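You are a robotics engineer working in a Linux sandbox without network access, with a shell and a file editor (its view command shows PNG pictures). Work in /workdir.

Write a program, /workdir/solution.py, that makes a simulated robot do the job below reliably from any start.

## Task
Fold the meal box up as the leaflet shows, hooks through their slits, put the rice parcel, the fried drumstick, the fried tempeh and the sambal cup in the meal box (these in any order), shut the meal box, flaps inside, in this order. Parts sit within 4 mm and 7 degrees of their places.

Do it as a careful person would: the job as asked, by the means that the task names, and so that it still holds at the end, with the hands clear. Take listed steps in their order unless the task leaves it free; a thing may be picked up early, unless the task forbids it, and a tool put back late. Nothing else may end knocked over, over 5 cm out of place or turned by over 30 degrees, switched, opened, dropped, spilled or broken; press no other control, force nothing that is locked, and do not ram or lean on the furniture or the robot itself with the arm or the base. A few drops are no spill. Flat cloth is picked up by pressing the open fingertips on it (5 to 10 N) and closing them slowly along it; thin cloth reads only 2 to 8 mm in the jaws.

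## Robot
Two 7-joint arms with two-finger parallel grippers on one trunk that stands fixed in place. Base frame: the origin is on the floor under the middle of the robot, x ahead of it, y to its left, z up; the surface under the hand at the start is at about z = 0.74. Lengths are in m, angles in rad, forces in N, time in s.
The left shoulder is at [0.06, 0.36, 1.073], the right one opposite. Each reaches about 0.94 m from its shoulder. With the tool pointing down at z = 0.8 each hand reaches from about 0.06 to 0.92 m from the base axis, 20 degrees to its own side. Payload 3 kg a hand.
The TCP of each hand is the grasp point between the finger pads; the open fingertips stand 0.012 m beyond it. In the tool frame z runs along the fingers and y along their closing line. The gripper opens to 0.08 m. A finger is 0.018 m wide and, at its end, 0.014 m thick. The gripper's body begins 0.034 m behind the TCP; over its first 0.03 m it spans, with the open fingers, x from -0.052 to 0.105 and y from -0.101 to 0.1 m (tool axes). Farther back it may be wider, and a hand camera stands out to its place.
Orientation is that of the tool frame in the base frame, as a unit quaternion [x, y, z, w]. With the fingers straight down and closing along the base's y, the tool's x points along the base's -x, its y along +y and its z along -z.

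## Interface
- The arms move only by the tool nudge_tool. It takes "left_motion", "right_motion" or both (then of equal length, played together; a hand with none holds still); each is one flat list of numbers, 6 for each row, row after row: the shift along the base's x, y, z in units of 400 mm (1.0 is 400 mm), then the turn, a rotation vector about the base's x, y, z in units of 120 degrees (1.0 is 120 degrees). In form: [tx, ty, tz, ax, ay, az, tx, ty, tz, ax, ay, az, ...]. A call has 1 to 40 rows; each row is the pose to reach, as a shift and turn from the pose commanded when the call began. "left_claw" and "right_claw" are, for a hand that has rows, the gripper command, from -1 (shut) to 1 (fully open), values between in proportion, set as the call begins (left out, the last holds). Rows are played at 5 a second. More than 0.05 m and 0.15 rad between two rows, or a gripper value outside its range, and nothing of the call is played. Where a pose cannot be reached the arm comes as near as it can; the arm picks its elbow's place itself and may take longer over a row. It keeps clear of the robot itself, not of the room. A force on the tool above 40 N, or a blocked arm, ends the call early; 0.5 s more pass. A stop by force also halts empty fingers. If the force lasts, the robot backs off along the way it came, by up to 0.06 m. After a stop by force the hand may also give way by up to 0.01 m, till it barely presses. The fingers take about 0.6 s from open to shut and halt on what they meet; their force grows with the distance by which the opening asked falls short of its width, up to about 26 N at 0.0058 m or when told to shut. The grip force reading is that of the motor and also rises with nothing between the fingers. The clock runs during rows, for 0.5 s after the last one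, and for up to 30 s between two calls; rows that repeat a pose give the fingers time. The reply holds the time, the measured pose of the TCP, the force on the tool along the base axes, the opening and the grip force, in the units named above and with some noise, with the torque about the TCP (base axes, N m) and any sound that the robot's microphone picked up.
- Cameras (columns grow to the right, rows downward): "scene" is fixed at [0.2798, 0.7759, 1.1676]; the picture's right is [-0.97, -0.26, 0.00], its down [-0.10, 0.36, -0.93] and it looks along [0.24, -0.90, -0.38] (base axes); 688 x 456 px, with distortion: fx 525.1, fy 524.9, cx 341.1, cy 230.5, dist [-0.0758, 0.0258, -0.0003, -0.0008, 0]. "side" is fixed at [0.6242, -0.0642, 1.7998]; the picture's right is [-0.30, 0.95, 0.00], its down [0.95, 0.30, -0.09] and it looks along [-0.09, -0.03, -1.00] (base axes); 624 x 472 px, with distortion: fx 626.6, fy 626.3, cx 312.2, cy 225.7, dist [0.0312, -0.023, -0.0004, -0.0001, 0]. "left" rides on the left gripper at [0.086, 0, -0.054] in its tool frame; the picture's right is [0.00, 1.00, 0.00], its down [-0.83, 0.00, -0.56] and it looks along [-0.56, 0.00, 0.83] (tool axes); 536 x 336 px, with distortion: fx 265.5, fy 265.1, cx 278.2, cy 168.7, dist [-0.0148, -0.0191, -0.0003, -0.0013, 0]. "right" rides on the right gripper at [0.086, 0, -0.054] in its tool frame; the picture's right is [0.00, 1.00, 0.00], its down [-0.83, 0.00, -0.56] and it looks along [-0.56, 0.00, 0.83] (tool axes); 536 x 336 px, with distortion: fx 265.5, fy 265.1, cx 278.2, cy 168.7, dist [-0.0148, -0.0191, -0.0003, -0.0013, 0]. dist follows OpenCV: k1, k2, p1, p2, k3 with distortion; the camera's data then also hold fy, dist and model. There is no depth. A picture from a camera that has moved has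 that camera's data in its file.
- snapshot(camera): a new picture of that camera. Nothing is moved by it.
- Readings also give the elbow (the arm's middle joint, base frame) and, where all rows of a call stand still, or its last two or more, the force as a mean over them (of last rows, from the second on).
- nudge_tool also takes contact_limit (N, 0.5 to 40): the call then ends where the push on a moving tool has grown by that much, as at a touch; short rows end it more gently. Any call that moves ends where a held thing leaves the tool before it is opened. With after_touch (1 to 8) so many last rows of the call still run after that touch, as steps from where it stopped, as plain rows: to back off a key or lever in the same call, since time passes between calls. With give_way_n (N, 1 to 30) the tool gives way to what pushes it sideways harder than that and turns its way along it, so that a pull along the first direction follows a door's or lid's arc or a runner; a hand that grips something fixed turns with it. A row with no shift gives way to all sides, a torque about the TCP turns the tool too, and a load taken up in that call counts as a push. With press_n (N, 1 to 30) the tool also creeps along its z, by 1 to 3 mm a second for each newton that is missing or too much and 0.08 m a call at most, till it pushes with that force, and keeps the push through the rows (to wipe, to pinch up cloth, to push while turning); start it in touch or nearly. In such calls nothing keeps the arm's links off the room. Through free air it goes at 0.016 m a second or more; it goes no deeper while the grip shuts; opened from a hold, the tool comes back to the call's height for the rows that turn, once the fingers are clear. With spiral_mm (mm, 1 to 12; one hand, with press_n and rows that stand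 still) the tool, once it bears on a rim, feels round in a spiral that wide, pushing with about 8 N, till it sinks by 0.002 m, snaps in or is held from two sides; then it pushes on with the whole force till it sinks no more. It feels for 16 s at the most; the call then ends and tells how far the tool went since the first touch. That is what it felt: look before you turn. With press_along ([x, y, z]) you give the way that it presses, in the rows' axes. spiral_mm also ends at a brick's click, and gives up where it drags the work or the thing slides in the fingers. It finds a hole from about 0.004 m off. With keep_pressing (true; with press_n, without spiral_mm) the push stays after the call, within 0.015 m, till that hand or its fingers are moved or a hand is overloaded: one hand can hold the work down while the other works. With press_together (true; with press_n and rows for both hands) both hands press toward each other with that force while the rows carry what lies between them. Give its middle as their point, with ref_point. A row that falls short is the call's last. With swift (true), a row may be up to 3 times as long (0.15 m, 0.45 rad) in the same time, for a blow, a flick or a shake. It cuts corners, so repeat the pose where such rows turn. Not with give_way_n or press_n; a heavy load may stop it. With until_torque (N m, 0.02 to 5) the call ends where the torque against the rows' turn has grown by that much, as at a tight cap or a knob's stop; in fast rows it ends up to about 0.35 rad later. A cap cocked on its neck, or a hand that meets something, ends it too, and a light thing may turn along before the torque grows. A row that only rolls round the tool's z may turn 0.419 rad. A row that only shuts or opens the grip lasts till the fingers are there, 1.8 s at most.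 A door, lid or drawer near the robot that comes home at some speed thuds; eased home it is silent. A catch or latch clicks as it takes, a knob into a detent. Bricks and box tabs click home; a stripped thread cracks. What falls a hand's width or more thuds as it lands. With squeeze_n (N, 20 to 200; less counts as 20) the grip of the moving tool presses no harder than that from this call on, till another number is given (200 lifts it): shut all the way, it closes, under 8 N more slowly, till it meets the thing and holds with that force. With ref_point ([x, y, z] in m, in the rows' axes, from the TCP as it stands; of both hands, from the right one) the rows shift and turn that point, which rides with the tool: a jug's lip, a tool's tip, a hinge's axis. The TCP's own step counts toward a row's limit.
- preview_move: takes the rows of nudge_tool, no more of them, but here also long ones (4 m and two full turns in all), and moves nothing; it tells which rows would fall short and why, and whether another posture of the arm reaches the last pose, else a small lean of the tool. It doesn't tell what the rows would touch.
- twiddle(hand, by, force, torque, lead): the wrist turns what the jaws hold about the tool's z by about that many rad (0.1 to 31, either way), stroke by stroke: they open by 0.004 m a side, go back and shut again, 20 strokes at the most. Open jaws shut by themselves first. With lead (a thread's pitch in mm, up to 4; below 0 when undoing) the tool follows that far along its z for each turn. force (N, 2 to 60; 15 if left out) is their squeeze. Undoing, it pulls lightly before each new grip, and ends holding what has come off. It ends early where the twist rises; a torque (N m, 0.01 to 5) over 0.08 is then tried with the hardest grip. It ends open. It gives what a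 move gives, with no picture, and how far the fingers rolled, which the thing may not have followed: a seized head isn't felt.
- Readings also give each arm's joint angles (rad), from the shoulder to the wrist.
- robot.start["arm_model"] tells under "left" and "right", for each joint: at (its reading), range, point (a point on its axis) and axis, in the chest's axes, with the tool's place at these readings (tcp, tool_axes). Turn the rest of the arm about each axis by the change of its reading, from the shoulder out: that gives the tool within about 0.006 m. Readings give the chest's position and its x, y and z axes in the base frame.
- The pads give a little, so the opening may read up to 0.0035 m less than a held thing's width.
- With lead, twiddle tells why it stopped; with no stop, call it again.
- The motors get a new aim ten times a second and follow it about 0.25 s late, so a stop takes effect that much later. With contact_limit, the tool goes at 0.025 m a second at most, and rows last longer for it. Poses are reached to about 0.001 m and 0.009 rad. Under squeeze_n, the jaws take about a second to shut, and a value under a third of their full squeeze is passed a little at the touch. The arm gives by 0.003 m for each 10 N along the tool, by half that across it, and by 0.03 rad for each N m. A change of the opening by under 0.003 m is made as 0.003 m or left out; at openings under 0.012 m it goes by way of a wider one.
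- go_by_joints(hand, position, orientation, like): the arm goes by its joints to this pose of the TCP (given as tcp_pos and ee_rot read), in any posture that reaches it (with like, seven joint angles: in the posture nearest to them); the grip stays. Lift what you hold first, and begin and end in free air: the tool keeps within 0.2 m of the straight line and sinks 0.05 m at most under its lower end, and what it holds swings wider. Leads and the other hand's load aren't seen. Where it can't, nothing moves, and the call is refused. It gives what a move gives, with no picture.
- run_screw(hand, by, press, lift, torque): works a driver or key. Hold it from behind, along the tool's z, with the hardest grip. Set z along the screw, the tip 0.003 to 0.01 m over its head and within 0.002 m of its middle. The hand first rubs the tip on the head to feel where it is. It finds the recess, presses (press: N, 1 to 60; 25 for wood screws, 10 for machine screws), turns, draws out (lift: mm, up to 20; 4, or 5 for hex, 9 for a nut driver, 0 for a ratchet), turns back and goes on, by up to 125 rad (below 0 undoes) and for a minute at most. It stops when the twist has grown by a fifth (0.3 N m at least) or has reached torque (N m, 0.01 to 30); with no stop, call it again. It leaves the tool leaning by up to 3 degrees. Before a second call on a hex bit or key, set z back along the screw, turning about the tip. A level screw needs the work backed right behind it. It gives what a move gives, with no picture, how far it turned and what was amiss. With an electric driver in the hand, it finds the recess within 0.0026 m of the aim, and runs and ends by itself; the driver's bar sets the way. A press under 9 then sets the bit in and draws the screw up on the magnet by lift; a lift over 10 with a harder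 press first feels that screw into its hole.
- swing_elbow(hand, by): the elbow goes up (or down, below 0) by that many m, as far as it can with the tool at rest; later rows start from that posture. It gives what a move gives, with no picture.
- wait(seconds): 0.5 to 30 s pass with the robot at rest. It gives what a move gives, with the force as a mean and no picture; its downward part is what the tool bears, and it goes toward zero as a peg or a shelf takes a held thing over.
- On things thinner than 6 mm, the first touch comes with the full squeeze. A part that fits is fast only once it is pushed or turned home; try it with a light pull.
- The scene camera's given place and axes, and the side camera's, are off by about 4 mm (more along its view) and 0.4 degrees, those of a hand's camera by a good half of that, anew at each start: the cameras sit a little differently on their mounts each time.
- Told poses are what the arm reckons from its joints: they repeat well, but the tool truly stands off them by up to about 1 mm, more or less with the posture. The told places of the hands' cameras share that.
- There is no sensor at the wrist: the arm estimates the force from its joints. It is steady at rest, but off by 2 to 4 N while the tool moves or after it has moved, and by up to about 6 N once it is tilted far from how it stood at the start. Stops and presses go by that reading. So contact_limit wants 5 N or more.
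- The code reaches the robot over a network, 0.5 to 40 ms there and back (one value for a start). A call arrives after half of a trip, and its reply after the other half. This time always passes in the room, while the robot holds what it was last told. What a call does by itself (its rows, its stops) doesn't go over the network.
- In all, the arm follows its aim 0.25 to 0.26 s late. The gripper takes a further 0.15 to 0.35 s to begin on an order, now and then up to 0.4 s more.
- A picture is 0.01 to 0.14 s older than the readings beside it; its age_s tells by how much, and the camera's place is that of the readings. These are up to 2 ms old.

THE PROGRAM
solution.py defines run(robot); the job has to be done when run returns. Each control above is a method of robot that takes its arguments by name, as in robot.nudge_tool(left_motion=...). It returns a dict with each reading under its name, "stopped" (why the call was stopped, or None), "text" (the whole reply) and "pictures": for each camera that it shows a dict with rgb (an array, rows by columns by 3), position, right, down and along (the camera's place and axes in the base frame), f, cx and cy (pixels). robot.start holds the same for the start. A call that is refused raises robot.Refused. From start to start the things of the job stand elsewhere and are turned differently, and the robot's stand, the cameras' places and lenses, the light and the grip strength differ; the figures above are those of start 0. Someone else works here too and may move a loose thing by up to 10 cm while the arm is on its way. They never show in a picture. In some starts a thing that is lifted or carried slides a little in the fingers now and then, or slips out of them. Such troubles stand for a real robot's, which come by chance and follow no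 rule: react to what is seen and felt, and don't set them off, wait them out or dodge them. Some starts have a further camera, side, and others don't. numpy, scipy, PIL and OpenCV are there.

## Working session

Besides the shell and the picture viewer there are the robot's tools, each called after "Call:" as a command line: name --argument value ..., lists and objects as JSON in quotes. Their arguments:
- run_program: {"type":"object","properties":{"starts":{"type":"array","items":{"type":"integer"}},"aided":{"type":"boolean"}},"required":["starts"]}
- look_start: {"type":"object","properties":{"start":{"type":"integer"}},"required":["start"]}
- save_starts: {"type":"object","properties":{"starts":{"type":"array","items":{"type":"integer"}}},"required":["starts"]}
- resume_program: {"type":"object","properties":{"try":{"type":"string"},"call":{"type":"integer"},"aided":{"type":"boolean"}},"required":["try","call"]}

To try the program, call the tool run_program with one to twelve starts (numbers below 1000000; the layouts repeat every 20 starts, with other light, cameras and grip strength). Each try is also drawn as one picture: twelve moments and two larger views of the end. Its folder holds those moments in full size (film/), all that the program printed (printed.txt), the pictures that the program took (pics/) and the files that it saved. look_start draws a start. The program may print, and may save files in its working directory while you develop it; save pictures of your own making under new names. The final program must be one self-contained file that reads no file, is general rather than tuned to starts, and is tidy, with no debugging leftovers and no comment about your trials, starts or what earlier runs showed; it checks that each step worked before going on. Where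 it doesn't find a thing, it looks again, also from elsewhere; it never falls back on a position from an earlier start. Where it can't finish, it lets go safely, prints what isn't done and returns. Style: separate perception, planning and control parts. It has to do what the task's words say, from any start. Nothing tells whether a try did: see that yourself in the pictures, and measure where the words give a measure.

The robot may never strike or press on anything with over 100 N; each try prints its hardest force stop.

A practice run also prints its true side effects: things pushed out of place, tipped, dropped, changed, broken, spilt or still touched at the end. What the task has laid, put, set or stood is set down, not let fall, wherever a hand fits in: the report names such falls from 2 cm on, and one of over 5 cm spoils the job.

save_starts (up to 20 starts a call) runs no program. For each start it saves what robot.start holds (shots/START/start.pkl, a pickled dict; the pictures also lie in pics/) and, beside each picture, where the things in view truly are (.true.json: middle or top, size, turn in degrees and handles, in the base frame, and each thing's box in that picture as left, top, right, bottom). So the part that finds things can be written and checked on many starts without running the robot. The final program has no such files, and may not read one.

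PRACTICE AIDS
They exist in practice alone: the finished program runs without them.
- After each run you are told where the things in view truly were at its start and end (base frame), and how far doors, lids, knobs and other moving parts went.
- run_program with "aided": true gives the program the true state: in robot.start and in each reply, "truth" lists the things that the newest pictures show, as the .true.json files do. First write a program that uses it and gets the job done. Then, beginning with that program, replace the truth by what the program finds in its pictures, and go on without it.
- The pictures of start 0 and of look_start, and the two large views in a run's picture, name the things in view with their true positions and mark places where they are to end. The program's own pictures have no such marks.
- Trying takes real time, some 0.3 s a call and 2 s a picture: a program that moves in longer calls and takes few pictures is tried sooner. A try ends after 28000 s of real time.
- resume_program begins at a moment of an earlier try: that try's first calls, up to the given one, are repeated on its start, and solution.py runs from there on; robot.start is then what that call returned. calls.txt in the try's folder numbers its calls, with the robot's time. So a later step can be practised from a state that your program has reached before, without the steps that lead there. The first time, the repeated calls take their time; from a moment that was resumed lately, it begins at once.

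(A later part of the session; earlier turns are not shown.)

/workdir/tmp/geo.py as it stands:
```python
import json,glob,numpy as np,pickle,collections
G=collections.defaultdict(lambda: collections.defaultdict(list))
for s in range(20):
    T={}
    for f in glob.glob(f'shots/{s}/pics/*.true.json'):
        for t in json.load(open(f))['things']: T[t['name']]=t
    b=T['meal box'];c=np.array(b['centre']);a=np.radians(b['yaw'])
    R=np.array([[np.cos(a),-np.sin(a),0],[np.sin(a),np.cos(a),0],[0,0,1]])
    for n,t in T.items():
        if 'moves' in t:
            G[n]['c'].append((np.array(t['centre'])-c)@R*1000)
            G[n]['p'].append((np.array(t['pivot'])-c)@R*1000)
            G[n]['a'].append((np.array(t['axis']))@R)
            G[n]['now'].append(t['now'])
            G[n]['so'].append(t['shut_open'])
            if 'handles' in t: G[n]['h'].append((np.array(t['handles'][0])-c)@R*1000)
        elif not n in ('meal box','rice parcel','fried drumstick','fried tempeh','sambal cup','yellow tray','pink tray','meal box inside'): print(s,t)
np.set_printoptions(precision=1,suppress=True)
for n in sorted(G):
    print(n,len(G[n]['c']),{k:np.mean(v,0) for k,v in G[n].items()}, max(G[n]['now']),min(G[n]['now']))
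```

View /workdir/tmp/a.png

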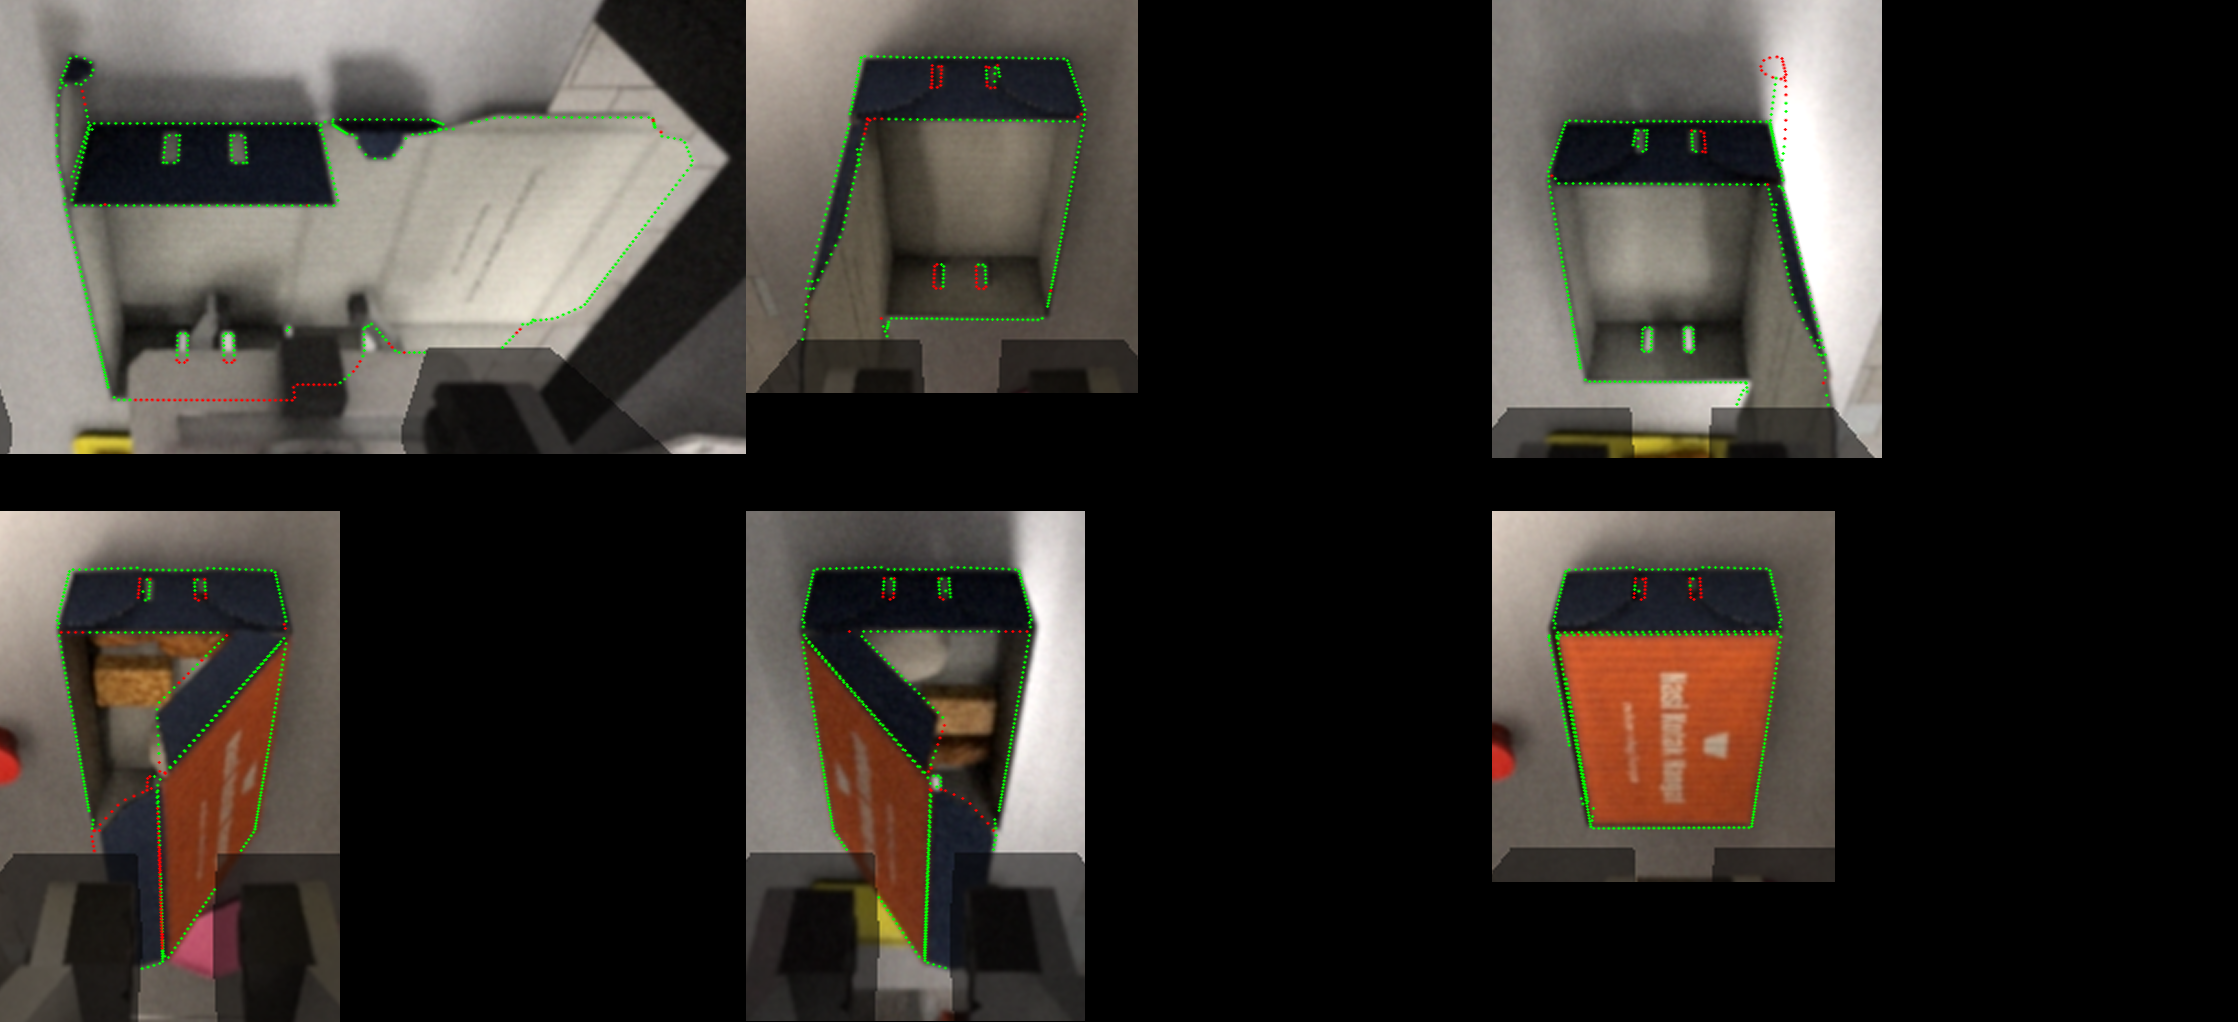

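```bash
cd /workdir && ls dev runs | head -100 && wc -l dev/*.py && cat dev/geo.py dev/see.py
```

```text
dev:
L
clear.py
ctl.py
dbg.py
fake.py
geo.py
job.py
kin.py
mk.py
old
plan.py
see.py
sub.py
util.py
vt.py
x1.py
x2.py
x3.py
x4.py
x5.py

runs:
002_start15
003_start15
004_start19
005_start19
006_start19
007_start19
008_start19
008_start39
010_start0
010_start19
010_start39
010_start59
011_start0
011_start19
011_start39
012_start0
013_start0
013_start20
013_start40
014_start0
014_start20
014_start40
015_start0
015_start20
015_start40
015_start60
016_start0
016_start20
016_start40
017_start19
017_start39
017_start59
018_start19
019_start0
019_start1
019_start10
020_start0
021_start0
022_start0
023_start0
024_start0
025_start0
026_start0
027_start0
028_start0
029_start0
030_start0
031_start0
032_start0
033_start0
034_start0
035_start0
036_start0
037_start0
038_start0
   38 dev/clear.py
  103 dev/ctl.py
   29 dev/dbg.py
   23 dev/fake.py
  138 dev/geo.py
  270 dev/job.py
   18 dev/kin.py
   16 dev/mk.py
  140 dev/plan.py
  286 dev/see.py
    2 dev/sub.py
   23 dev/util.py
   14 dev/vt.py
   40 dev/x1.py
   11 dev/x2.py
   33 dev/x3.py
    7 dev/x4.py
    8 dev/x5.py
 1199 total
import re
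from functools import cached_property

import cv2
import numpy as np
from scipy import ndimage
from scipy.spatial.transform import Rotation

# ======================================================================================
# Geometry. Lengths are in mm and angles in degrees throughout.
# ======================================================================================

LEFT, RIGHT = 1, -1
HANDS = {LEFT: "left", RIGHT: "right"}
FAST = 220
TABLE = 740
TIP = 12


def vec(*values):
    return np.array(values, float)


def sin(angle):
    return np.sin(np.radians(angle))


def cos(angle):
    return np.cos(np.radians(angle))


def heading(v):
    return np.degrees(np.arctan2(v[1], v[0]))


def wrap(angle, period=360):
    return (angle + period / 2) % period - period / 2


def turn(axis, angle):
    return cv2.Rodrigues(np.radians(angle) * np.eye(3)["xyz".index(axis)])[0]


def steps(first, last, step):
    """Evenly spaced values from first to last, no more than step apart."""
    return np.linspace(first, last, int(np.ceil(abs(last - first) / step)) + 1)


class Pose:
    """A rigid placement. As a waypoint it also holds the speed (mm/s) at which it is approached."""

    def __init__(self, p=(0, 0, 0), R=np.eye(3), speed=FAST):
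        self.p, self.R, self.speed = np.array(p, float), R, speed

    def __matmul__(self, other):
        return Pose(self.apply(other.p), self.R @ other.R, other.speed)

    def apply(self, points):
        return np.asarray(points, float) @ self.R.T + self.p

    def inverse(self):
        return Pose(-self.p @ self.R, self.R.T)

    def shifted(self, x=0, y=0, z=0):
        return Pose(self.p + (x, y, z), self.R)

    def lifted_to(self, z):
        return self.shifted(z=max(0, z - self.p[2]))

    def at(self, speed):
        return Pose(self.p, self.R, speed)

    @property
    def yaw(self):
        return heading(self.R[:, 0])


def flat_pose(x, y, z, yaw):
    return Pose((x, y, z), turn("z", yaw))


# The box frame lies on the table under the middle of the floor, with y toward the lid and z up.
CARD = 1.5
FRONT, BACK = -1, 1


class Panel:
    """A piece of the blank. Its crease frame has x across the panel, y along the crease and z inside."""

    def __init__(self, parent, hinge, outward, outline, slits=()):
        self.parent = parent
        self.crease = flat_pose(*hinge, CARD / 2, outward)
        self.outline = np.array(outline, float)
        self.slits = [np.array(slit, float) for slit in slits]
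        self.length = np.max((self.outline - hinge) @ self.crease.R[:2, 0])

    def fold(self, angle):
        """The motion that takes the panel from flat to folded, with its parent lying flat."""
        return self.crease @ Pose(R=turn("y", -angle)) @ self.crease.inverse()


def rectangle(x0, x1, y0, y1):
    return [(x0, y0), (x1, y0), (x1, y1), (x0, y1)]


def cut_blank():
    tab = vec((90.3, 62), (130.3, 62), (130.3, 92), (120, 105), (109, 112), (90.3, 113))
    hook = vec((130.3, 66), (135, 66), (141.5, 72), (141.5, 81), (135, 87), (130.3, 87))
    wing = vec((86, 118), (108, 137), (108, 209), (86, 227))
    tuck = [(82, 230.5), (79, 245), (64, 258.5), (-64, 258.5), (-79, 245), (-82, 230.5)]
    panels = {"floor": Panel(None, (0, 0), 0, rectangle(-88, 88, -58, 58))}
    for end in (FRONT, BACK):
        panels["wall", end] = Panel("floor", (0, 58 * end), 90 * end, rectangle(-90.3, 90.3, 58 * end, 116 * end))
    panels["lid"] = Panel(("wall", BACK), (0, 116), 90, rectangle(-86, 86, 116, 230.5))
    panels["tuck"] = Panel("lid", (0, 230.5), 90, tuck)
    for side in HANDS:
        outward = 90 - 90 * side
        slits = [rectangle(96 * side, 119 * side, 12.5 * end, 19.5 * end) for end in (FRONT, BACK)]
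        panels["side", side] = Panel("floor", (88 * side, 0), outward,
                                     rectangle(88 * side, 146 * side, -57.5, 57.5), slits)
        panels["wing", side] = Panel("lid", (86 * side, 0), outward, wing * (side, 1))
        for end in (FRONT, BACK):
            panels["tab", side, end] = Panel(("wall", end), (90.3 * side, 0), outward, tab * (side, end))
            panels["hook", side, end] = Panel(("tab", side, end), (130.3 * side, 0), outward, hook * (side, end))
    return panels


PANELS = cut_blank()


def panel_poses(angles):
    """For each panel, the motion from its place in the flat blank to its place at these fold angles."""
    poses = {"floor": Pose()}
    for name, panel in PANELS.items():
        if panel.parent:
            poses[name] = poses[panel.parent] @ panel.fold(angles.get(name, 0))
    return poses

# ======================================================================================
# Perception
# ======================================================================================

MAP_CELL = 2
MAP_X, MAP_Y = np.arange(200, 1000, MAP_CELL), np.arange(-800, 800, MAP_CELL)
LIGHT, NAVY, ORANGE, BACKGROUND = range(4)
DIRECTIONS = 8


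def block(xs, ys, heights):
    """The corners of a block in the tool frame, with its heights taken from the fingertips."""
    return [(x, y, TIP - height) for x in xs for y in ys for height in heights]


def hand_blocks(gap, whole):
    """Convex pieces that cover the fingers, or the whole hand."""
    fingers = [block((-11, 11), (s * gap / 2 - 2 * s, s * (gap / 2 + 16)), (-1,))
               + block((-12, 12), (s * gap / 2 - 2 * s, s * (gap / 2 + 30)), (36, 46)) for s in (1, -1)]
    body = [block((-32, 32), (-103, 103), (45, 115)), block((-55, 110), (-18, 18), (56, 100)),
            block((-60, 60), (-60, 60), (110, 270))]
    return fingers + body if whole else fingers


class View:
    """A hand camera's picture, freed of distortion, and which of its pixels the robot leaves clear."""

    def __init__(self, hand, picture, mounts, robot_parts):
        self.hand, self.mounts = hand, mounts
        self.told = Pose(1000 * np.array(picture["position"]),
                         np.column_stack([picture[axis] for axis in ("right", "down", "along")]))
        self.lens = vec((picture["f"], 0, picture["cx"]), (0, picture.get("fy", picture["f"]), picture["cy"]),
                        (0, 0, 1))
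        rgb = np.asarray(picture["rgb"], np.float32)
        maps = cv2.initUndistortRectifyMap(self.lens, vec(*picture.get("dist", [0] * 5)), None, self.lens,
                                           rgb.shape[1::-1], cv2.CV_32F)
        self.rgb = cv2.GaussianBlur(cv2.remap(rgb, *maps, cv2.INTER_LINEAR), (0, 0), 0.6)
        clear = cv2.remap(np.ones(rgb.shape[:2], np.uint8), *maps, cv2.INTER_NEAREST)
        for part in robot_parts:
            clear[self.silhouette([part]) > 0] = 0
        self.clear = cv2.erode(clear, np.ones((7, 7)), borderValue=0)

    @property
    def pose(self):
        return self.told @ self.mounts[self.hand]

    def project(self, points):
        seen = self.pose.inverse().apply(points) @ self.lens.T
        return seen[..., :2] / np.maximum(seen[..., 2:], 5)

    def rays(self, pixels):
        return np.insert(pixels, 2, 1, axis=-1) @ np.linalg.inv(self.lens).T @ self.pose.R.T

    def on_level(self, pixels, z):
        rays = self.rays(pixels)
        return self.pose.p + rays * (z - self.pose.p[2]) / np.minimum(rays[..., 2:], -1e-3)

    def silhouette(self, convex_parts):
        image = np.zeros(self.rgb.shape[:2], np.uint8)
        for part in convex_parts:
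            hull = cv2.convexHull(np.round(16 * self.project(part)).astype(np.int32))
            cv2.fillConvexPoly(image, hull, 1, shift=4)
        return image

    def as_map(self, image):
        """An image of this view laid out on the table, with rows along MAP_X and columns along MAP_Y."""
        cells = np.column_stack([(0, MAP_CELL, 0), (MAP_CELL, 0, 0), vec(MAP_X[0], MAP_Y[0], TABLE) - self.pose.p])
        to_picture = self.lens @ self.pose.R.T @ cells
        laid = cv2.warpPerspective(image, to_picture, (len(MAP_Y), len(MAP_X)),
                                   flags=cv2.INTER_LINEAR | cv2.WARP_INVERSE_MAP)
        rows, columns = np.ogrid[:len(MAP_X), :len(MAP_Y)]
        laid[to_picture[2, 0] * columns + to_picture[2, 1] * rows + to_picture[2, 2] < 5] = 0
        return laid

    @cached_property
    def edge_maps(self):
        """For each direction, how much each cell of the table's map speaks for an edge near it, or against."""
        plan = cv2.GaussianBlur(self.as_map(self.rgb), (0, 0), 1)
        slope_x, slope_y = np.gradient(plan, axis=(0, 1))
        usual = np.sqrt(cv2.blur(np.sum(slope_x ** 2 + slope_y ** 2, axis=2), (11, 11)) + 2)
        clear, maps = self.as_map(self.clear), []
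        for angle in np.arange(DIRECTIONS) * 180 / DIRECTIONS:
            across = np.linalg.norm(slope_x * float(cos(angle)) + slope_y * float(sin(angle)), axis=2)
            along = np.linalg.norm(slope_y * float(cos(angle)) - slope_x * float(sin(angle)), axis=2)
            sharp = cv2.dilate(np.clip((across - along) / (0.5 + usual), 0, 1), np.ones((3, 3)))
            maps.append(np.pad((cv2.blur(sharp, (3, 3)) - 0.25) * clear, 1))
        return maps

    @cached_property
    def colours(self):
        """Hue, saturation and value, with the grey of the table and the robot taken as neutral."""
        smooth = cv2.GaussianBlur(self.rgb, (0, 0), 0.8)
        grey = (smooth.min(axis=2) > 0.7 * smooth.max(axis=2)) & (smooth.min(axis=2) > 40)
        cast = np.median(smooth[grey] / smooth[grey].mean(axis=1, keepdims=True), axis=0) if grey.any() else 1
        return cv2.split(cv2.cvtColor(smooth / cast / 255, cv2.COLOR_RGB2HSV))

    def coloured(self, hues, saturation):
        hue, strength, value = self.colours
        return ((hue - hues[0]) % 360 < hues[1] - hues[0]) & (strength > saturation) & (value > 0.08) & (self.clear > 0)


def read_at(image, pixels):
    flat = np.clip(pixels, -9, 9999).astype(np.float32).reshape(len(pixels), -1, 2)
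    return cv2.remap(image, flat, None, cv2.INTER_LINEAR).reshape(pixels.shape[:-1] + image.shape[2:])


def trace_blank():
    """Points round all panels and slits, as rows of panel number, x, y and outward direction; and a chart of
    the flat blank that tells the panel at each square millimetre."""
    points, chart = [], np.full((600, 600), len(PANELS), np.uint8)
    for number, panel in enumerate(PANELS.values()):
        for loop, sense in [(panel.outline, 1)] + [(slit, -1) for slit in panel.slits]:
            cv2.fillPoly(chart, [np.round(loop[:, ::-1] + 300).astype(np.int32)], number if sense > 0 else len(PANELS))
            for a, b in zip(loop, np.roll(loop, -1, axis=0)):
                length = np.linalg.norm(b - a)
                normal = vec(b[1] - a[1], a[0] - b[0]) / length
                normal *= sense * np.sign(normal @ (a - loop.mean(axis=0)))
                count = int(length // 3.5)
                points += [(number, *(a + (b - a) * (k + 0.5) / count), *normal) for k in range(count)]
    return np.array(points), chart


RIM, CHART = trace_blank()


class Box:
    """Where the box is believed to be, and how far each crease is believed to be folded."""

    def __init__(self, frame, angles):
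        self.frame, self.angles = frame, angles

    def moved(self, x=0, y=0, yaw=0):
        return Box(flat_pose(self.frame.p[0] + x, self.frame.p[1] + y, TABLE, self.frame.yaw + yaw), self.angles)

    def folded(self, angles):
        return Box(self.frame, {**self.angles, **angles})

    @cached_property
    def placements(self):
        poses = [self.frame @ pose for pose in panel_poses(self.angles).values()]
        return np.array([pose.R for pose in poses]), np.array([pose.p for pose in poses])

    def place(self, panels, flat_points):
        turns, shifts = self.placements
        return np.einsum("nij,nj->ni", turns[panels], flat_points) + shifts[panels]

    def seen_from(self, point):
        """A point in each panel's own frame."""
        turns, shifts = self.placements
        return np.einsum("pi,pij->pj", point - shifts, turns)

    def first_hit(self, origin, rays):
        """The number of the panel that each ray meets first; one past the last panel for none."""
        eyes, rays = self.seen_from(origin)[:, None], rays @ self.placements[0]
        reach = (CARD / 2 - eyes[..., 2]) / (rays[..., 2] + 1e-9)
        cells = np.clip(np.round(eyes + reach[..., None] * rays) + 300, 0, 599).astype(int)
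        hit = (CHART[cells[..., 0], cells[..., 1]] == np.arange(len(PANELS))[:, None]) & (reach > 0)
        return np.where(hit.any(axis=0), np.where(hit, reach, np.inf).argmin(axis=0), len(PANELS))


class Edges:
    """The points of the box's edges at which a view should show a change of colour."""

    def __init__(self, view, box, whole=False):
        panel = RIM[:, 0].astype(int)
        eyes = box.seen_from(view.pose.p)
        outside = [ORANGE if name == "lid" else NAVY for name in PANELS]
        colour = np.append(np.where(eyes[:, 2] > CARD / 2, LIGHT, outside), BACKGROUND)
        cut_shows = np.sum((eyes[panel, :2] - RIM[:, 1:3]) * RIM[:, 3:], axis=1) > 0
        flat = np.column_stack([RIM[:, 1:3], CARD * ((colour[panel] == LIGHT) | (colour[panel] == NAVY) & cut_shows)])
        out = np.insert(RIM[:, 3:], 2, 0, axis=1)
        point = box.place(panel, flat)
        pixel = view.project(point)
        along = view.project(box.place(panel, flat + np.cross(out, (0, 0, 1)))) - pixel
        size = np.linalg.norm(along, axis=1) + 1e-9
        along /= size[:, None]
        normal = along[:, ::-1] * (1, -1)
        normal *= np.sign(np.sum(normal * (view.project(box.place(panel, flat + out)) - pixel), axis=1))[:, None]
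        within, beyond = (box.first_hit(view.pose.p, view.rays(pixel + k * normal)) for k in (-2, 2))
        keep = (within == panel) & (colour[beyond] != colour[panel])
        if not whole:
            keep &= read_at(view.clear, pixel) > 0
        self.view, self.panel, self.flat, self.point = view, panel[keep], flat[keep], point[keep]
        self.pixel, self.along, self.normal = pixel[keep], along[keep], normal[keep]
        self.weight = np.minimum(size[keep], 1)
        self.brightens = ((colour[panel] == NAVY) * 1.0 - (colour[beyond] == NAVY))[keep]

    def contrast(self, offsets):
        """How strongly the colour changes so many pixels out from each point; 1 is a faint edge."""
        if not len(self.pixel):
            return np.zeros((0, len(offsets)))
        centres = (self.pixel[:, None, None] + offsets[:, None, None] * self.normal[:, None, None]
                   + vec(-1.5, 0, 1.5)[:, None] * self.along[:, None, None])
        inner, outer = (read_at(self.view.rgb, centres + k * self.normal[:, None, None]).mean(axis=2) for k in (-1, 1))
        return np.where(self.brightens[:, None] == 0, np.linalg.norm(outer - inner, axis=2) / 10,
                        np.maximum(self.brightens[:, None] * (outer - inner)[..., 0], 0) / 14)

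    def support(self):
        """From -1 to 1 for each point, as the picture belies or bears out an edge there."""
        strength = self.contrast(vec(-0.7, 0, 0.7)).max(axis=1) ** 2
        return self.weight * (strength - 1) / (strength + 1)

    def match(self, reach):
        """How far out from each point the picture's edge lies, and how much that can be trusted."""
        offsets = np.arange(-reach - 1, reach + 1.1, 0.5)
        contrast = ndimage.gaussian_filter1d(self.contrast(offsets), 1, axis=1)
        before, at, after = contrast[:, :-2], contrast[:, 1:-1], contrast[:, 2:]
        merit = at * (at > before) * (at >= after) / (1 + (offsets[1:-1] / reach) ** 2)
        best = np.arange(len(merit)), merit.argmax(axis=1)
        fine = 0.25 * (after - before)[best] / np.maximum((2 * at - before - after)[best], 1e-6)
        trust = self.weight * (merit[best] > 0) * at[best] ** 2 / (at[best] ** 2 + 2)
        return offsets[1:-1][best[1]] + np.clip(fine, -0.5, 0.5), trust

    def shift(self, box, mount=Pose()):
        """How far the points move outward in the picture for another state of the box or the camera's mount."""
        camera = self.view.pose
        points = (camera @ (camera @ mount).inverse()).apply(box.place(self.panel, self.flat))
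        return np.sum((self.view.project(points) - self.pixel) * self.normal, axis=1)


def support(views, box):
    return sum(Edges(view, box).support().sum() for view in views)


def agreement(views, box):
    """From -1 to 1, how well the views bear out this state of the box."""
    return support(views, box) / (20 + sum(Edges(view, box).weight.sum() for view in views))


def search_box(views, box, reach, swing):
    """The best rough place for the box, within reach and swing of where it is believed to be."""
    shifts, found = steps(-reach, reach, 4), []
    for yaw in steps(-swing, swing, 3):
        votes = np.zeros((len(shifts), len(shifts)))
        for view in views:
            edges = Edges(view, box.moved(yaw=yaw), whole=True)
            spots = view.on_level(edges.pixel, TABLE)
            runs = view.on_level(edges.pixel + edges.along, TABLE) - spots
            directions = np.round((heading(runs.T) + 90) * DIRECTIONS / 180).astype(int) % DIRECTIONS
            gains = (view.pose.p[2] - TABLE) / np.maximum(view.pose.p[2] - edges.point[:, 2], 1)
            for spot, direction, gain in list(zip(spots, directions, gains))[::3]:
                if gain < 1.6:
                    rows, columns = (np.clip((spot[k] + gain * shifts - axis[0]) / MAP_CELL + 1.5, 0, len(axis) + 1)
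                                     .astype(int) for k, axis in enumerate((MAP_X, MAP_Y)))
                    votes += view.edge_maps[direction][rows][:, columns]
        row, column = np.unravel_index(votes.argmax(), votes.shape)
        found.append((votes.max(), shifts[row], shifts[column], yaw))
    return box.moved(*max(found)[1:])


def scan_crease(views, box, name, low, high):
    """The box with the one crease at the angle that the views bear out best; in doubt, the believed one."""
    def merit(angle):
        return support(views, box.folded({name: angle})) - min(abs(angle - box.angles[name]) / 15, 1)
    return box.folded({name: max([box.angles[name], *steps(low, high, 140 / PANELS[name].length)], key=merit)})


def small_motion(values):
    return Pose(values[:3], Rotation.from_rotvec(np.radians(values[3:])).as_matrix())


def fit_box(views, box, creases=(), mounts=None):
    """Fit the box's place and the named creases to the edges in the views; with mounts, correct these too."""
    count = 3 + len(creases)
    hands = list(mounts or ())
    doubt = vec(10, 10, 5, *[4] * len(creases), *[2, 2, 3, 0.2, 0.2, 0.2] * len(hands))
    total = np.zeros(len(doubt))

    def changed(step):
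        turned = {name: box.angles[name] + by for name, by in zip(creases, step[3:])}
        return box.moved(*step[:3]).folded(turned), dict(zip(hands, map(small_motion, step[count:].reshape(-1, 6))))

    for reach in (5, 3, 2, 1.5):
        edges = [Edges(view, box) for view in views]
        offset, trust = np.hstack([each.match(reach) for each in edges])
        slopes = np.column_stack([np.hstack([each.shift(trial, moves.get(each.view.hand, Pose())) for each in edges])
                                  for trial, moves in map(changed, 0.01 * np.eye(len(doubt)))]) / 0.01
        step = np.zeros(len(doubt))
        for _ in range(8):
            weighted = slopes.T * trust / (1 + ((offset - slopes @ step) / (0.4 * reach)) ** 2)
            step = np.linalg.solve(weighted @ slopes + np.diag(doubt ** -2), weighted @ offset - total / doubt ** 2)
        total += step
        box, moves = changed(step)
        for hand, move in moves.items():
            mounts[hand] = mounts[hand] @ move
    return box
```

```bash
cd /workdir && cat dev/plan.py dev/ctl.py
```

```text
# ======================================================================================
# Planning. With the lid toward the robot, the side x > 0 of the box is the left hand's,
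# so a hand's number (+1 or -1) also names its side.
# ======================================================================================

FINGER_HALF_WIDTH = 9
POINTING_DOWN = np.diag([1.0, -1.0, -1.0])


def hand_axes(azimuth, pitch=0):
    """Fingers down with the camera toward azimuth, then pitched so that the camera sinks."""
    return turn("z", azimuth) @ turn("y", pitch) @ POINTING_DOWN


def outward(hand):
    return 90 - 90 * hand


def bearing(hand, point):
    return heading(point[:2] - vec(60, 360 * hand))


def wrist_turn(hand, pose):
    """Roughly how far the last joint is from the middle of its range, for a pose in the base frame."""
    _, _, z, w = Rotation.from_matrix(pose.R @ POINTING_DOWN).as_quat()
    return wrap(2 * heading((w, z)) - 180 + 45 * hand - bearing(hand, pose.p))


def interpolate(hand, start, way):
    """Rows of allowed size through base-frame waypoints, turning the way round that the wrist can."""
    rows = []
    for goal in way:
        twist = wrist_turn(hand, goal) - wrist_turn(hand, start) + bearing(hand, goal.p) - bearing(hand, start.p)
        tilt = Rotation.from_matrix(turn("z", -twist) @ goal.R @ start.R.T).as_rotvec()
        need = max(np.linalg.norm(goal.p - start.p) / (goal.speed / 5),
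                   (abs(np.radians(twist)) + np.linalg.norm(tilt)) / 0.145)
        count = max(1, int(np.ceil(need - 1e-6)))
        for t in np.arange(1, count + 1) / count:
            axes = turn("z", twist * t) @ Rotation.from_rotvec(tilt * t).as_matrix() @ start.R
            rows.append(Pose(start.p + (goal.p - start.p) * t, axes))
        start = goal
    return rows or [start]


def pushing(point, azimuth, lean=0, camera=-1):
    """The fingers' leading edge at point, pushing toward azimuth with their narrow faces.

    A positive lean puts the wrist ahead of the fingertips. The camera leads (+1) or trails (-1).
    """
    axes = hand_axes(azimuth + 90 - 90 * camera, camera * lean)
    return Pose(vec(*point) - axes @ (FINGER_HALF_WIDTH * camera, 0, TIP), axes)


def lookout(hand, height=200):
    return Pose((170 * hand, 0, height), hand_axes(outward(hand), 10))


class Crease:
    """Finger poses for folding a panel whose parent lies flat, at one place along its crease."""

    def __init__(self, name, place, lean=0, camera=-1):
        panel = PANELS[name]
        self.frame, self.length, self.lean, self.camera = panel.crease, panel.length, lean, camera
        self.along = place * np.sum(panel.crease.R[:, 1])

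    def edge(self, out, up, lean=None):
        """The leading edge so far out from the crease and so far above the table."""
        lean = self.lean if lean is None else lean
        return self.frame @ pushing((out, self.along, up - CARD / 2), 180, lean, self.camera)

    def on_face(self, radius, angle, rise=0, lean=None):
        """The leading edge on the outer face of the panel folded to angle."""
        half = CARD / 2
        return self.edge(radius * cos(angle) + half * sin(angle),
                         radius * sin(angle) - half * cos(angle) + half + rise, lean)


def corner_pose(side, angle, slack, deeper=0):
    """One open finger behind the front wall and the other on its tab, folded to angle."""
    gap, radius, height = 60, 27, 34
    along, normal = vec(side * cos(angle), sin(angle)), vec(side * sin(angle), -cos(angle))
    on_tab = vec(side * 90.3, -58) + radius * along + (CARD / 2 - deeper) * normal
    wall_y = -58 - CARD / 2 - slack
    on_wall = vec(on_tab[0] - side * np.sqrt(gap ** 2 - (on_tab[1] - wall_y) ** 2), wall_y)
    return pushing((*(on_tab + on_wall) / 2, height), heading(on_tab - on_wall) + 90 * side, -10, 1)


def tipping_pose(hand, angle):
    """The grip on a side wall with the box rolled about the crease of its back wall."""
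    axes = hand_axes(90, -45)
    return PANELS["wall", BACK].fold(-angle) @ Pose(vec(87.5 * hand, -4, 46) - axes @ (0, 0, TIP), axes)


def tipped_tab_pose(hand, deeper):
    """One of the open fingers on a back tab while the box lies on its back wall."""
    return pushing((hand * (91 - deeper), 35, 30), outward(-hand), -22)


def upright_tab_pose(hand, end, deeper):
    """One of the fingers, 20 mm open, on a tab of the upright box, with the hand clear of the wing."""
    return pushing((hand * (91 - deeper), 19 * end, 42), outward(-hand), -31)


def lid_point(angle, x, along, inward):
    """A point given from the lid's crease, with the lid so far forward of upright."""
    return vec(x, 59 - along * sin(angle) - inward * cos(angle), 58.75 + along * cos(angle) - inward * sin(angle))


def tuck_grip_pose(side, lid, tuck):
    """The jaws on the tuck flap, just above its crease."""
    grip = Pose((20 * side, 0, TIP + 5), hand_axes(outward(side)))
    return Pose(lid_point(lid, 0, 114.5, 0), turn("x", lid + tuck)) @ grip


def backing_pose(side, clear):
    """A corner of the shut fingers behind the middle of the back wall."""
    return pushing((25 * side, 60 + clear, 46), -90, -32)


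def lid_push_pose(side, lid, along, x=0):
    """The shut fingers on the outside of the lid."""
    return Pose(lid_point(lid, x, along, -CARD / 2) + (0, 14, TIP), hand_axes(outward(side)))


def wing_pose(side, lid, overlap, depth, slant, twist=0):
    """The front one of the fingers, 24 mm apart, on a wing, so far inside the lid's edge and under it.

    At a slant of 50 degrees to the lid the other finger lies on the lid; a twist takes it farther in.
    """
    corner = Pose(lid_point(lid, (86.75 - overlap) * side, 84, depth), turn("x", lid - slant))
    axes = hand_axes(outward(side), 27) @ turn("z", -twist * side)
    return corner @ Pose(axes @ (FINGER_HALF_WIDTH, -12 * side, -TIP), axes)


def tucking_pose(side, lid, y, z):
    """The fingers 74 mm apart, the front one's inner edge at (y, z) and the rear one on the lid."""
    gap = 74
    under_lid = (vec(0, y, z) - lid_point(lid, 0, 0, -CARD / 2)) @ (0, -cos(lid), -sin(lid))
    roll = turn("x", lid - 90 + np.degrees(np.arcsin(under_lid / gap)))
    return Pose((26 * side, y, z), roll) @ pushing((0, gap / 2, 0), outward(side), 8, 1)
# ======================================================================================
# Control
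# ======================================================================================

class Setback(Exception):
    """A move was cut short, or a check showed that a step has not worked."""


class Arms:
    """Plays waypoints, given in a movable work frame, on both arms."""

    def __init__(self, robot):
        self.robot = robot
        self.frame = Pose((0, 0, TABLE))
        self.reading = robot.wait(seconds=0.5)
        self.commanded = {hand: self.measured(hand) for hand in HANDS}
        self.clicks = 0

    def read(self, hand, what):
        return np.array(self.reading[f"{HANDS[hand]}_{what}"], float)

    def measured(self, hand):
        return Pose(1000 * self.read(hand, "tcp_pos"), Rotation.from_quat(self.read(hand, "ee_rot")).as_matrix())

    def pose(self, hand):
        return self.frame.inverse() @ self.measured(hand)

    def aim(self, hand):
        return (self.frame.inverse() @ self.commanded[hand]).at(FAST)

    def gap(self, hand):
        return 1000 * float(self.read(hand, "finger_gap"))

    def wait(self, seconds):
        self.reading = self.robot.wait(seconds=float(np.clip(seconds, 0.5, 30)))

    def go(self, hand, *way, gap=None, **options):
        self.move({hand: way}, {} if gap is None else {hand: gap}, **options)

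    def move(self, ways, gaps=None, carrying=False, **options):
        """Move the hands together along their waypoints, with their openings set at the outset."""
        paths = {hand: interpolate(hand, self.commanded[hand], [self.frame @ pose for pose in way])
                 for hand, way in ways.items()}
        count = max(map(len, paths.values()))
        paths = {hand: path + path[-1:] * (count - len(path)) for hand, path in paths.items()}
        standing, done = dict(self.commanded), 0
        while done < count:
            stop = self.play({hand: path[done:done + 40] for hand, path in paths.items()}, gaps or {}, options)
            if not stop:
                done += 40
            elif "left the tool" in stop and not carrying:
                # Two open fingers on the card count as holding it, so that letting go of it stops the move.
                done += int(re.search(r"row (\d+)", stop)[1]) - 1
                paths = {hand: paths.get(hand, [standing[hand]] * count) for hand in HANDS}
            else:
                raise Setback(f"a move was {stop}")

    def play(self, paths, gaps, options):
        """One call of the robot; returns why it was stopped, if it was."""
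        call = dict(options)
        for hand, path in paths.items():
            origin, rows = self.commanded[hand], []
            for pose in path:
                rows += list((pose.p - origin.p) / 400)
                rows += list(Rotation.from_matrix(pose.R @ origin.R.T).as_rotvec() / np.radians(120))
            call[f"{HANDS[hand]}_motion"] = [float(value) for value in rows]
            if hand in gaps:
                call[f"{HANDS[hand]}_claw"] = float(np.clip(gaps[hand] / 40 - 1, -1, 1))
        try:
            self.reading = self.robot.nudge_tool(**call)
        except self.robot.Refused as refusal:
            raise Setback(f"a move was refused: {refusal}")
        self.clicks += self.reading["text"].count("click")
        trace_text(self)  #DEV
        if self.reading["stopped"]:
            self.commanded = {hand: self.measured(hand) for hand in HANDS}
            return self.reading["stopped"]
        self.commanded.update({hand: path[-1] for hand, path in paths.items()})
        trace_reply(self)  #DEV
        short = [hand for hand in paths if f"{HANDS[hand]} hand out of reach" in self.reading["text"]]
        if short:
            log('SHORT', [(h, self.aim(h).p, self.pose(h).p, self.reading[HANDS[h] + '_joint angles']) for h in short])  #DEV
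            self.commanded.update({hand: self.measured(hand) for hand in short})
            raise Setback("an arm fell short of its pose")

    def settle(self, hand):
        """In free air: bring the elbow back over the arm, where it keeps clear of the other arm."""
        pose = self.commanded[hand]
        reach = -hand * np.radians(bearing(hand, pose.p))
        joints = self.read(hand, "joint angles")
        if abs(joints[0] - reach) > 0.7:
            like = [reach - 0.2, joints[1], 0.2, joints[3], 0, joints[5], joints[6]]
            try:
                self.reading = self.robot.go_by_joints(
                    hand=HANDS[hand], position=(pose.p / 1000).tolist(),
                    orientation=Rotation.from_matrix(pose.R).as_quat().tolist(), like=[float(q) for q in like])
            except self.robot.Refused:
                log('gbj refused')  #DEV
                pass
            st(self, f'settled {np.round(joints,2).tolist()} -> {self.reading[HANDS[hand] + "_joint angles"]}', hand, -hand)  #DEV
        if np.linalg.norm(self.measured(hand).p - pose.p) > 1.5:
            self.commanded[hand] = self.measured(hand)
```

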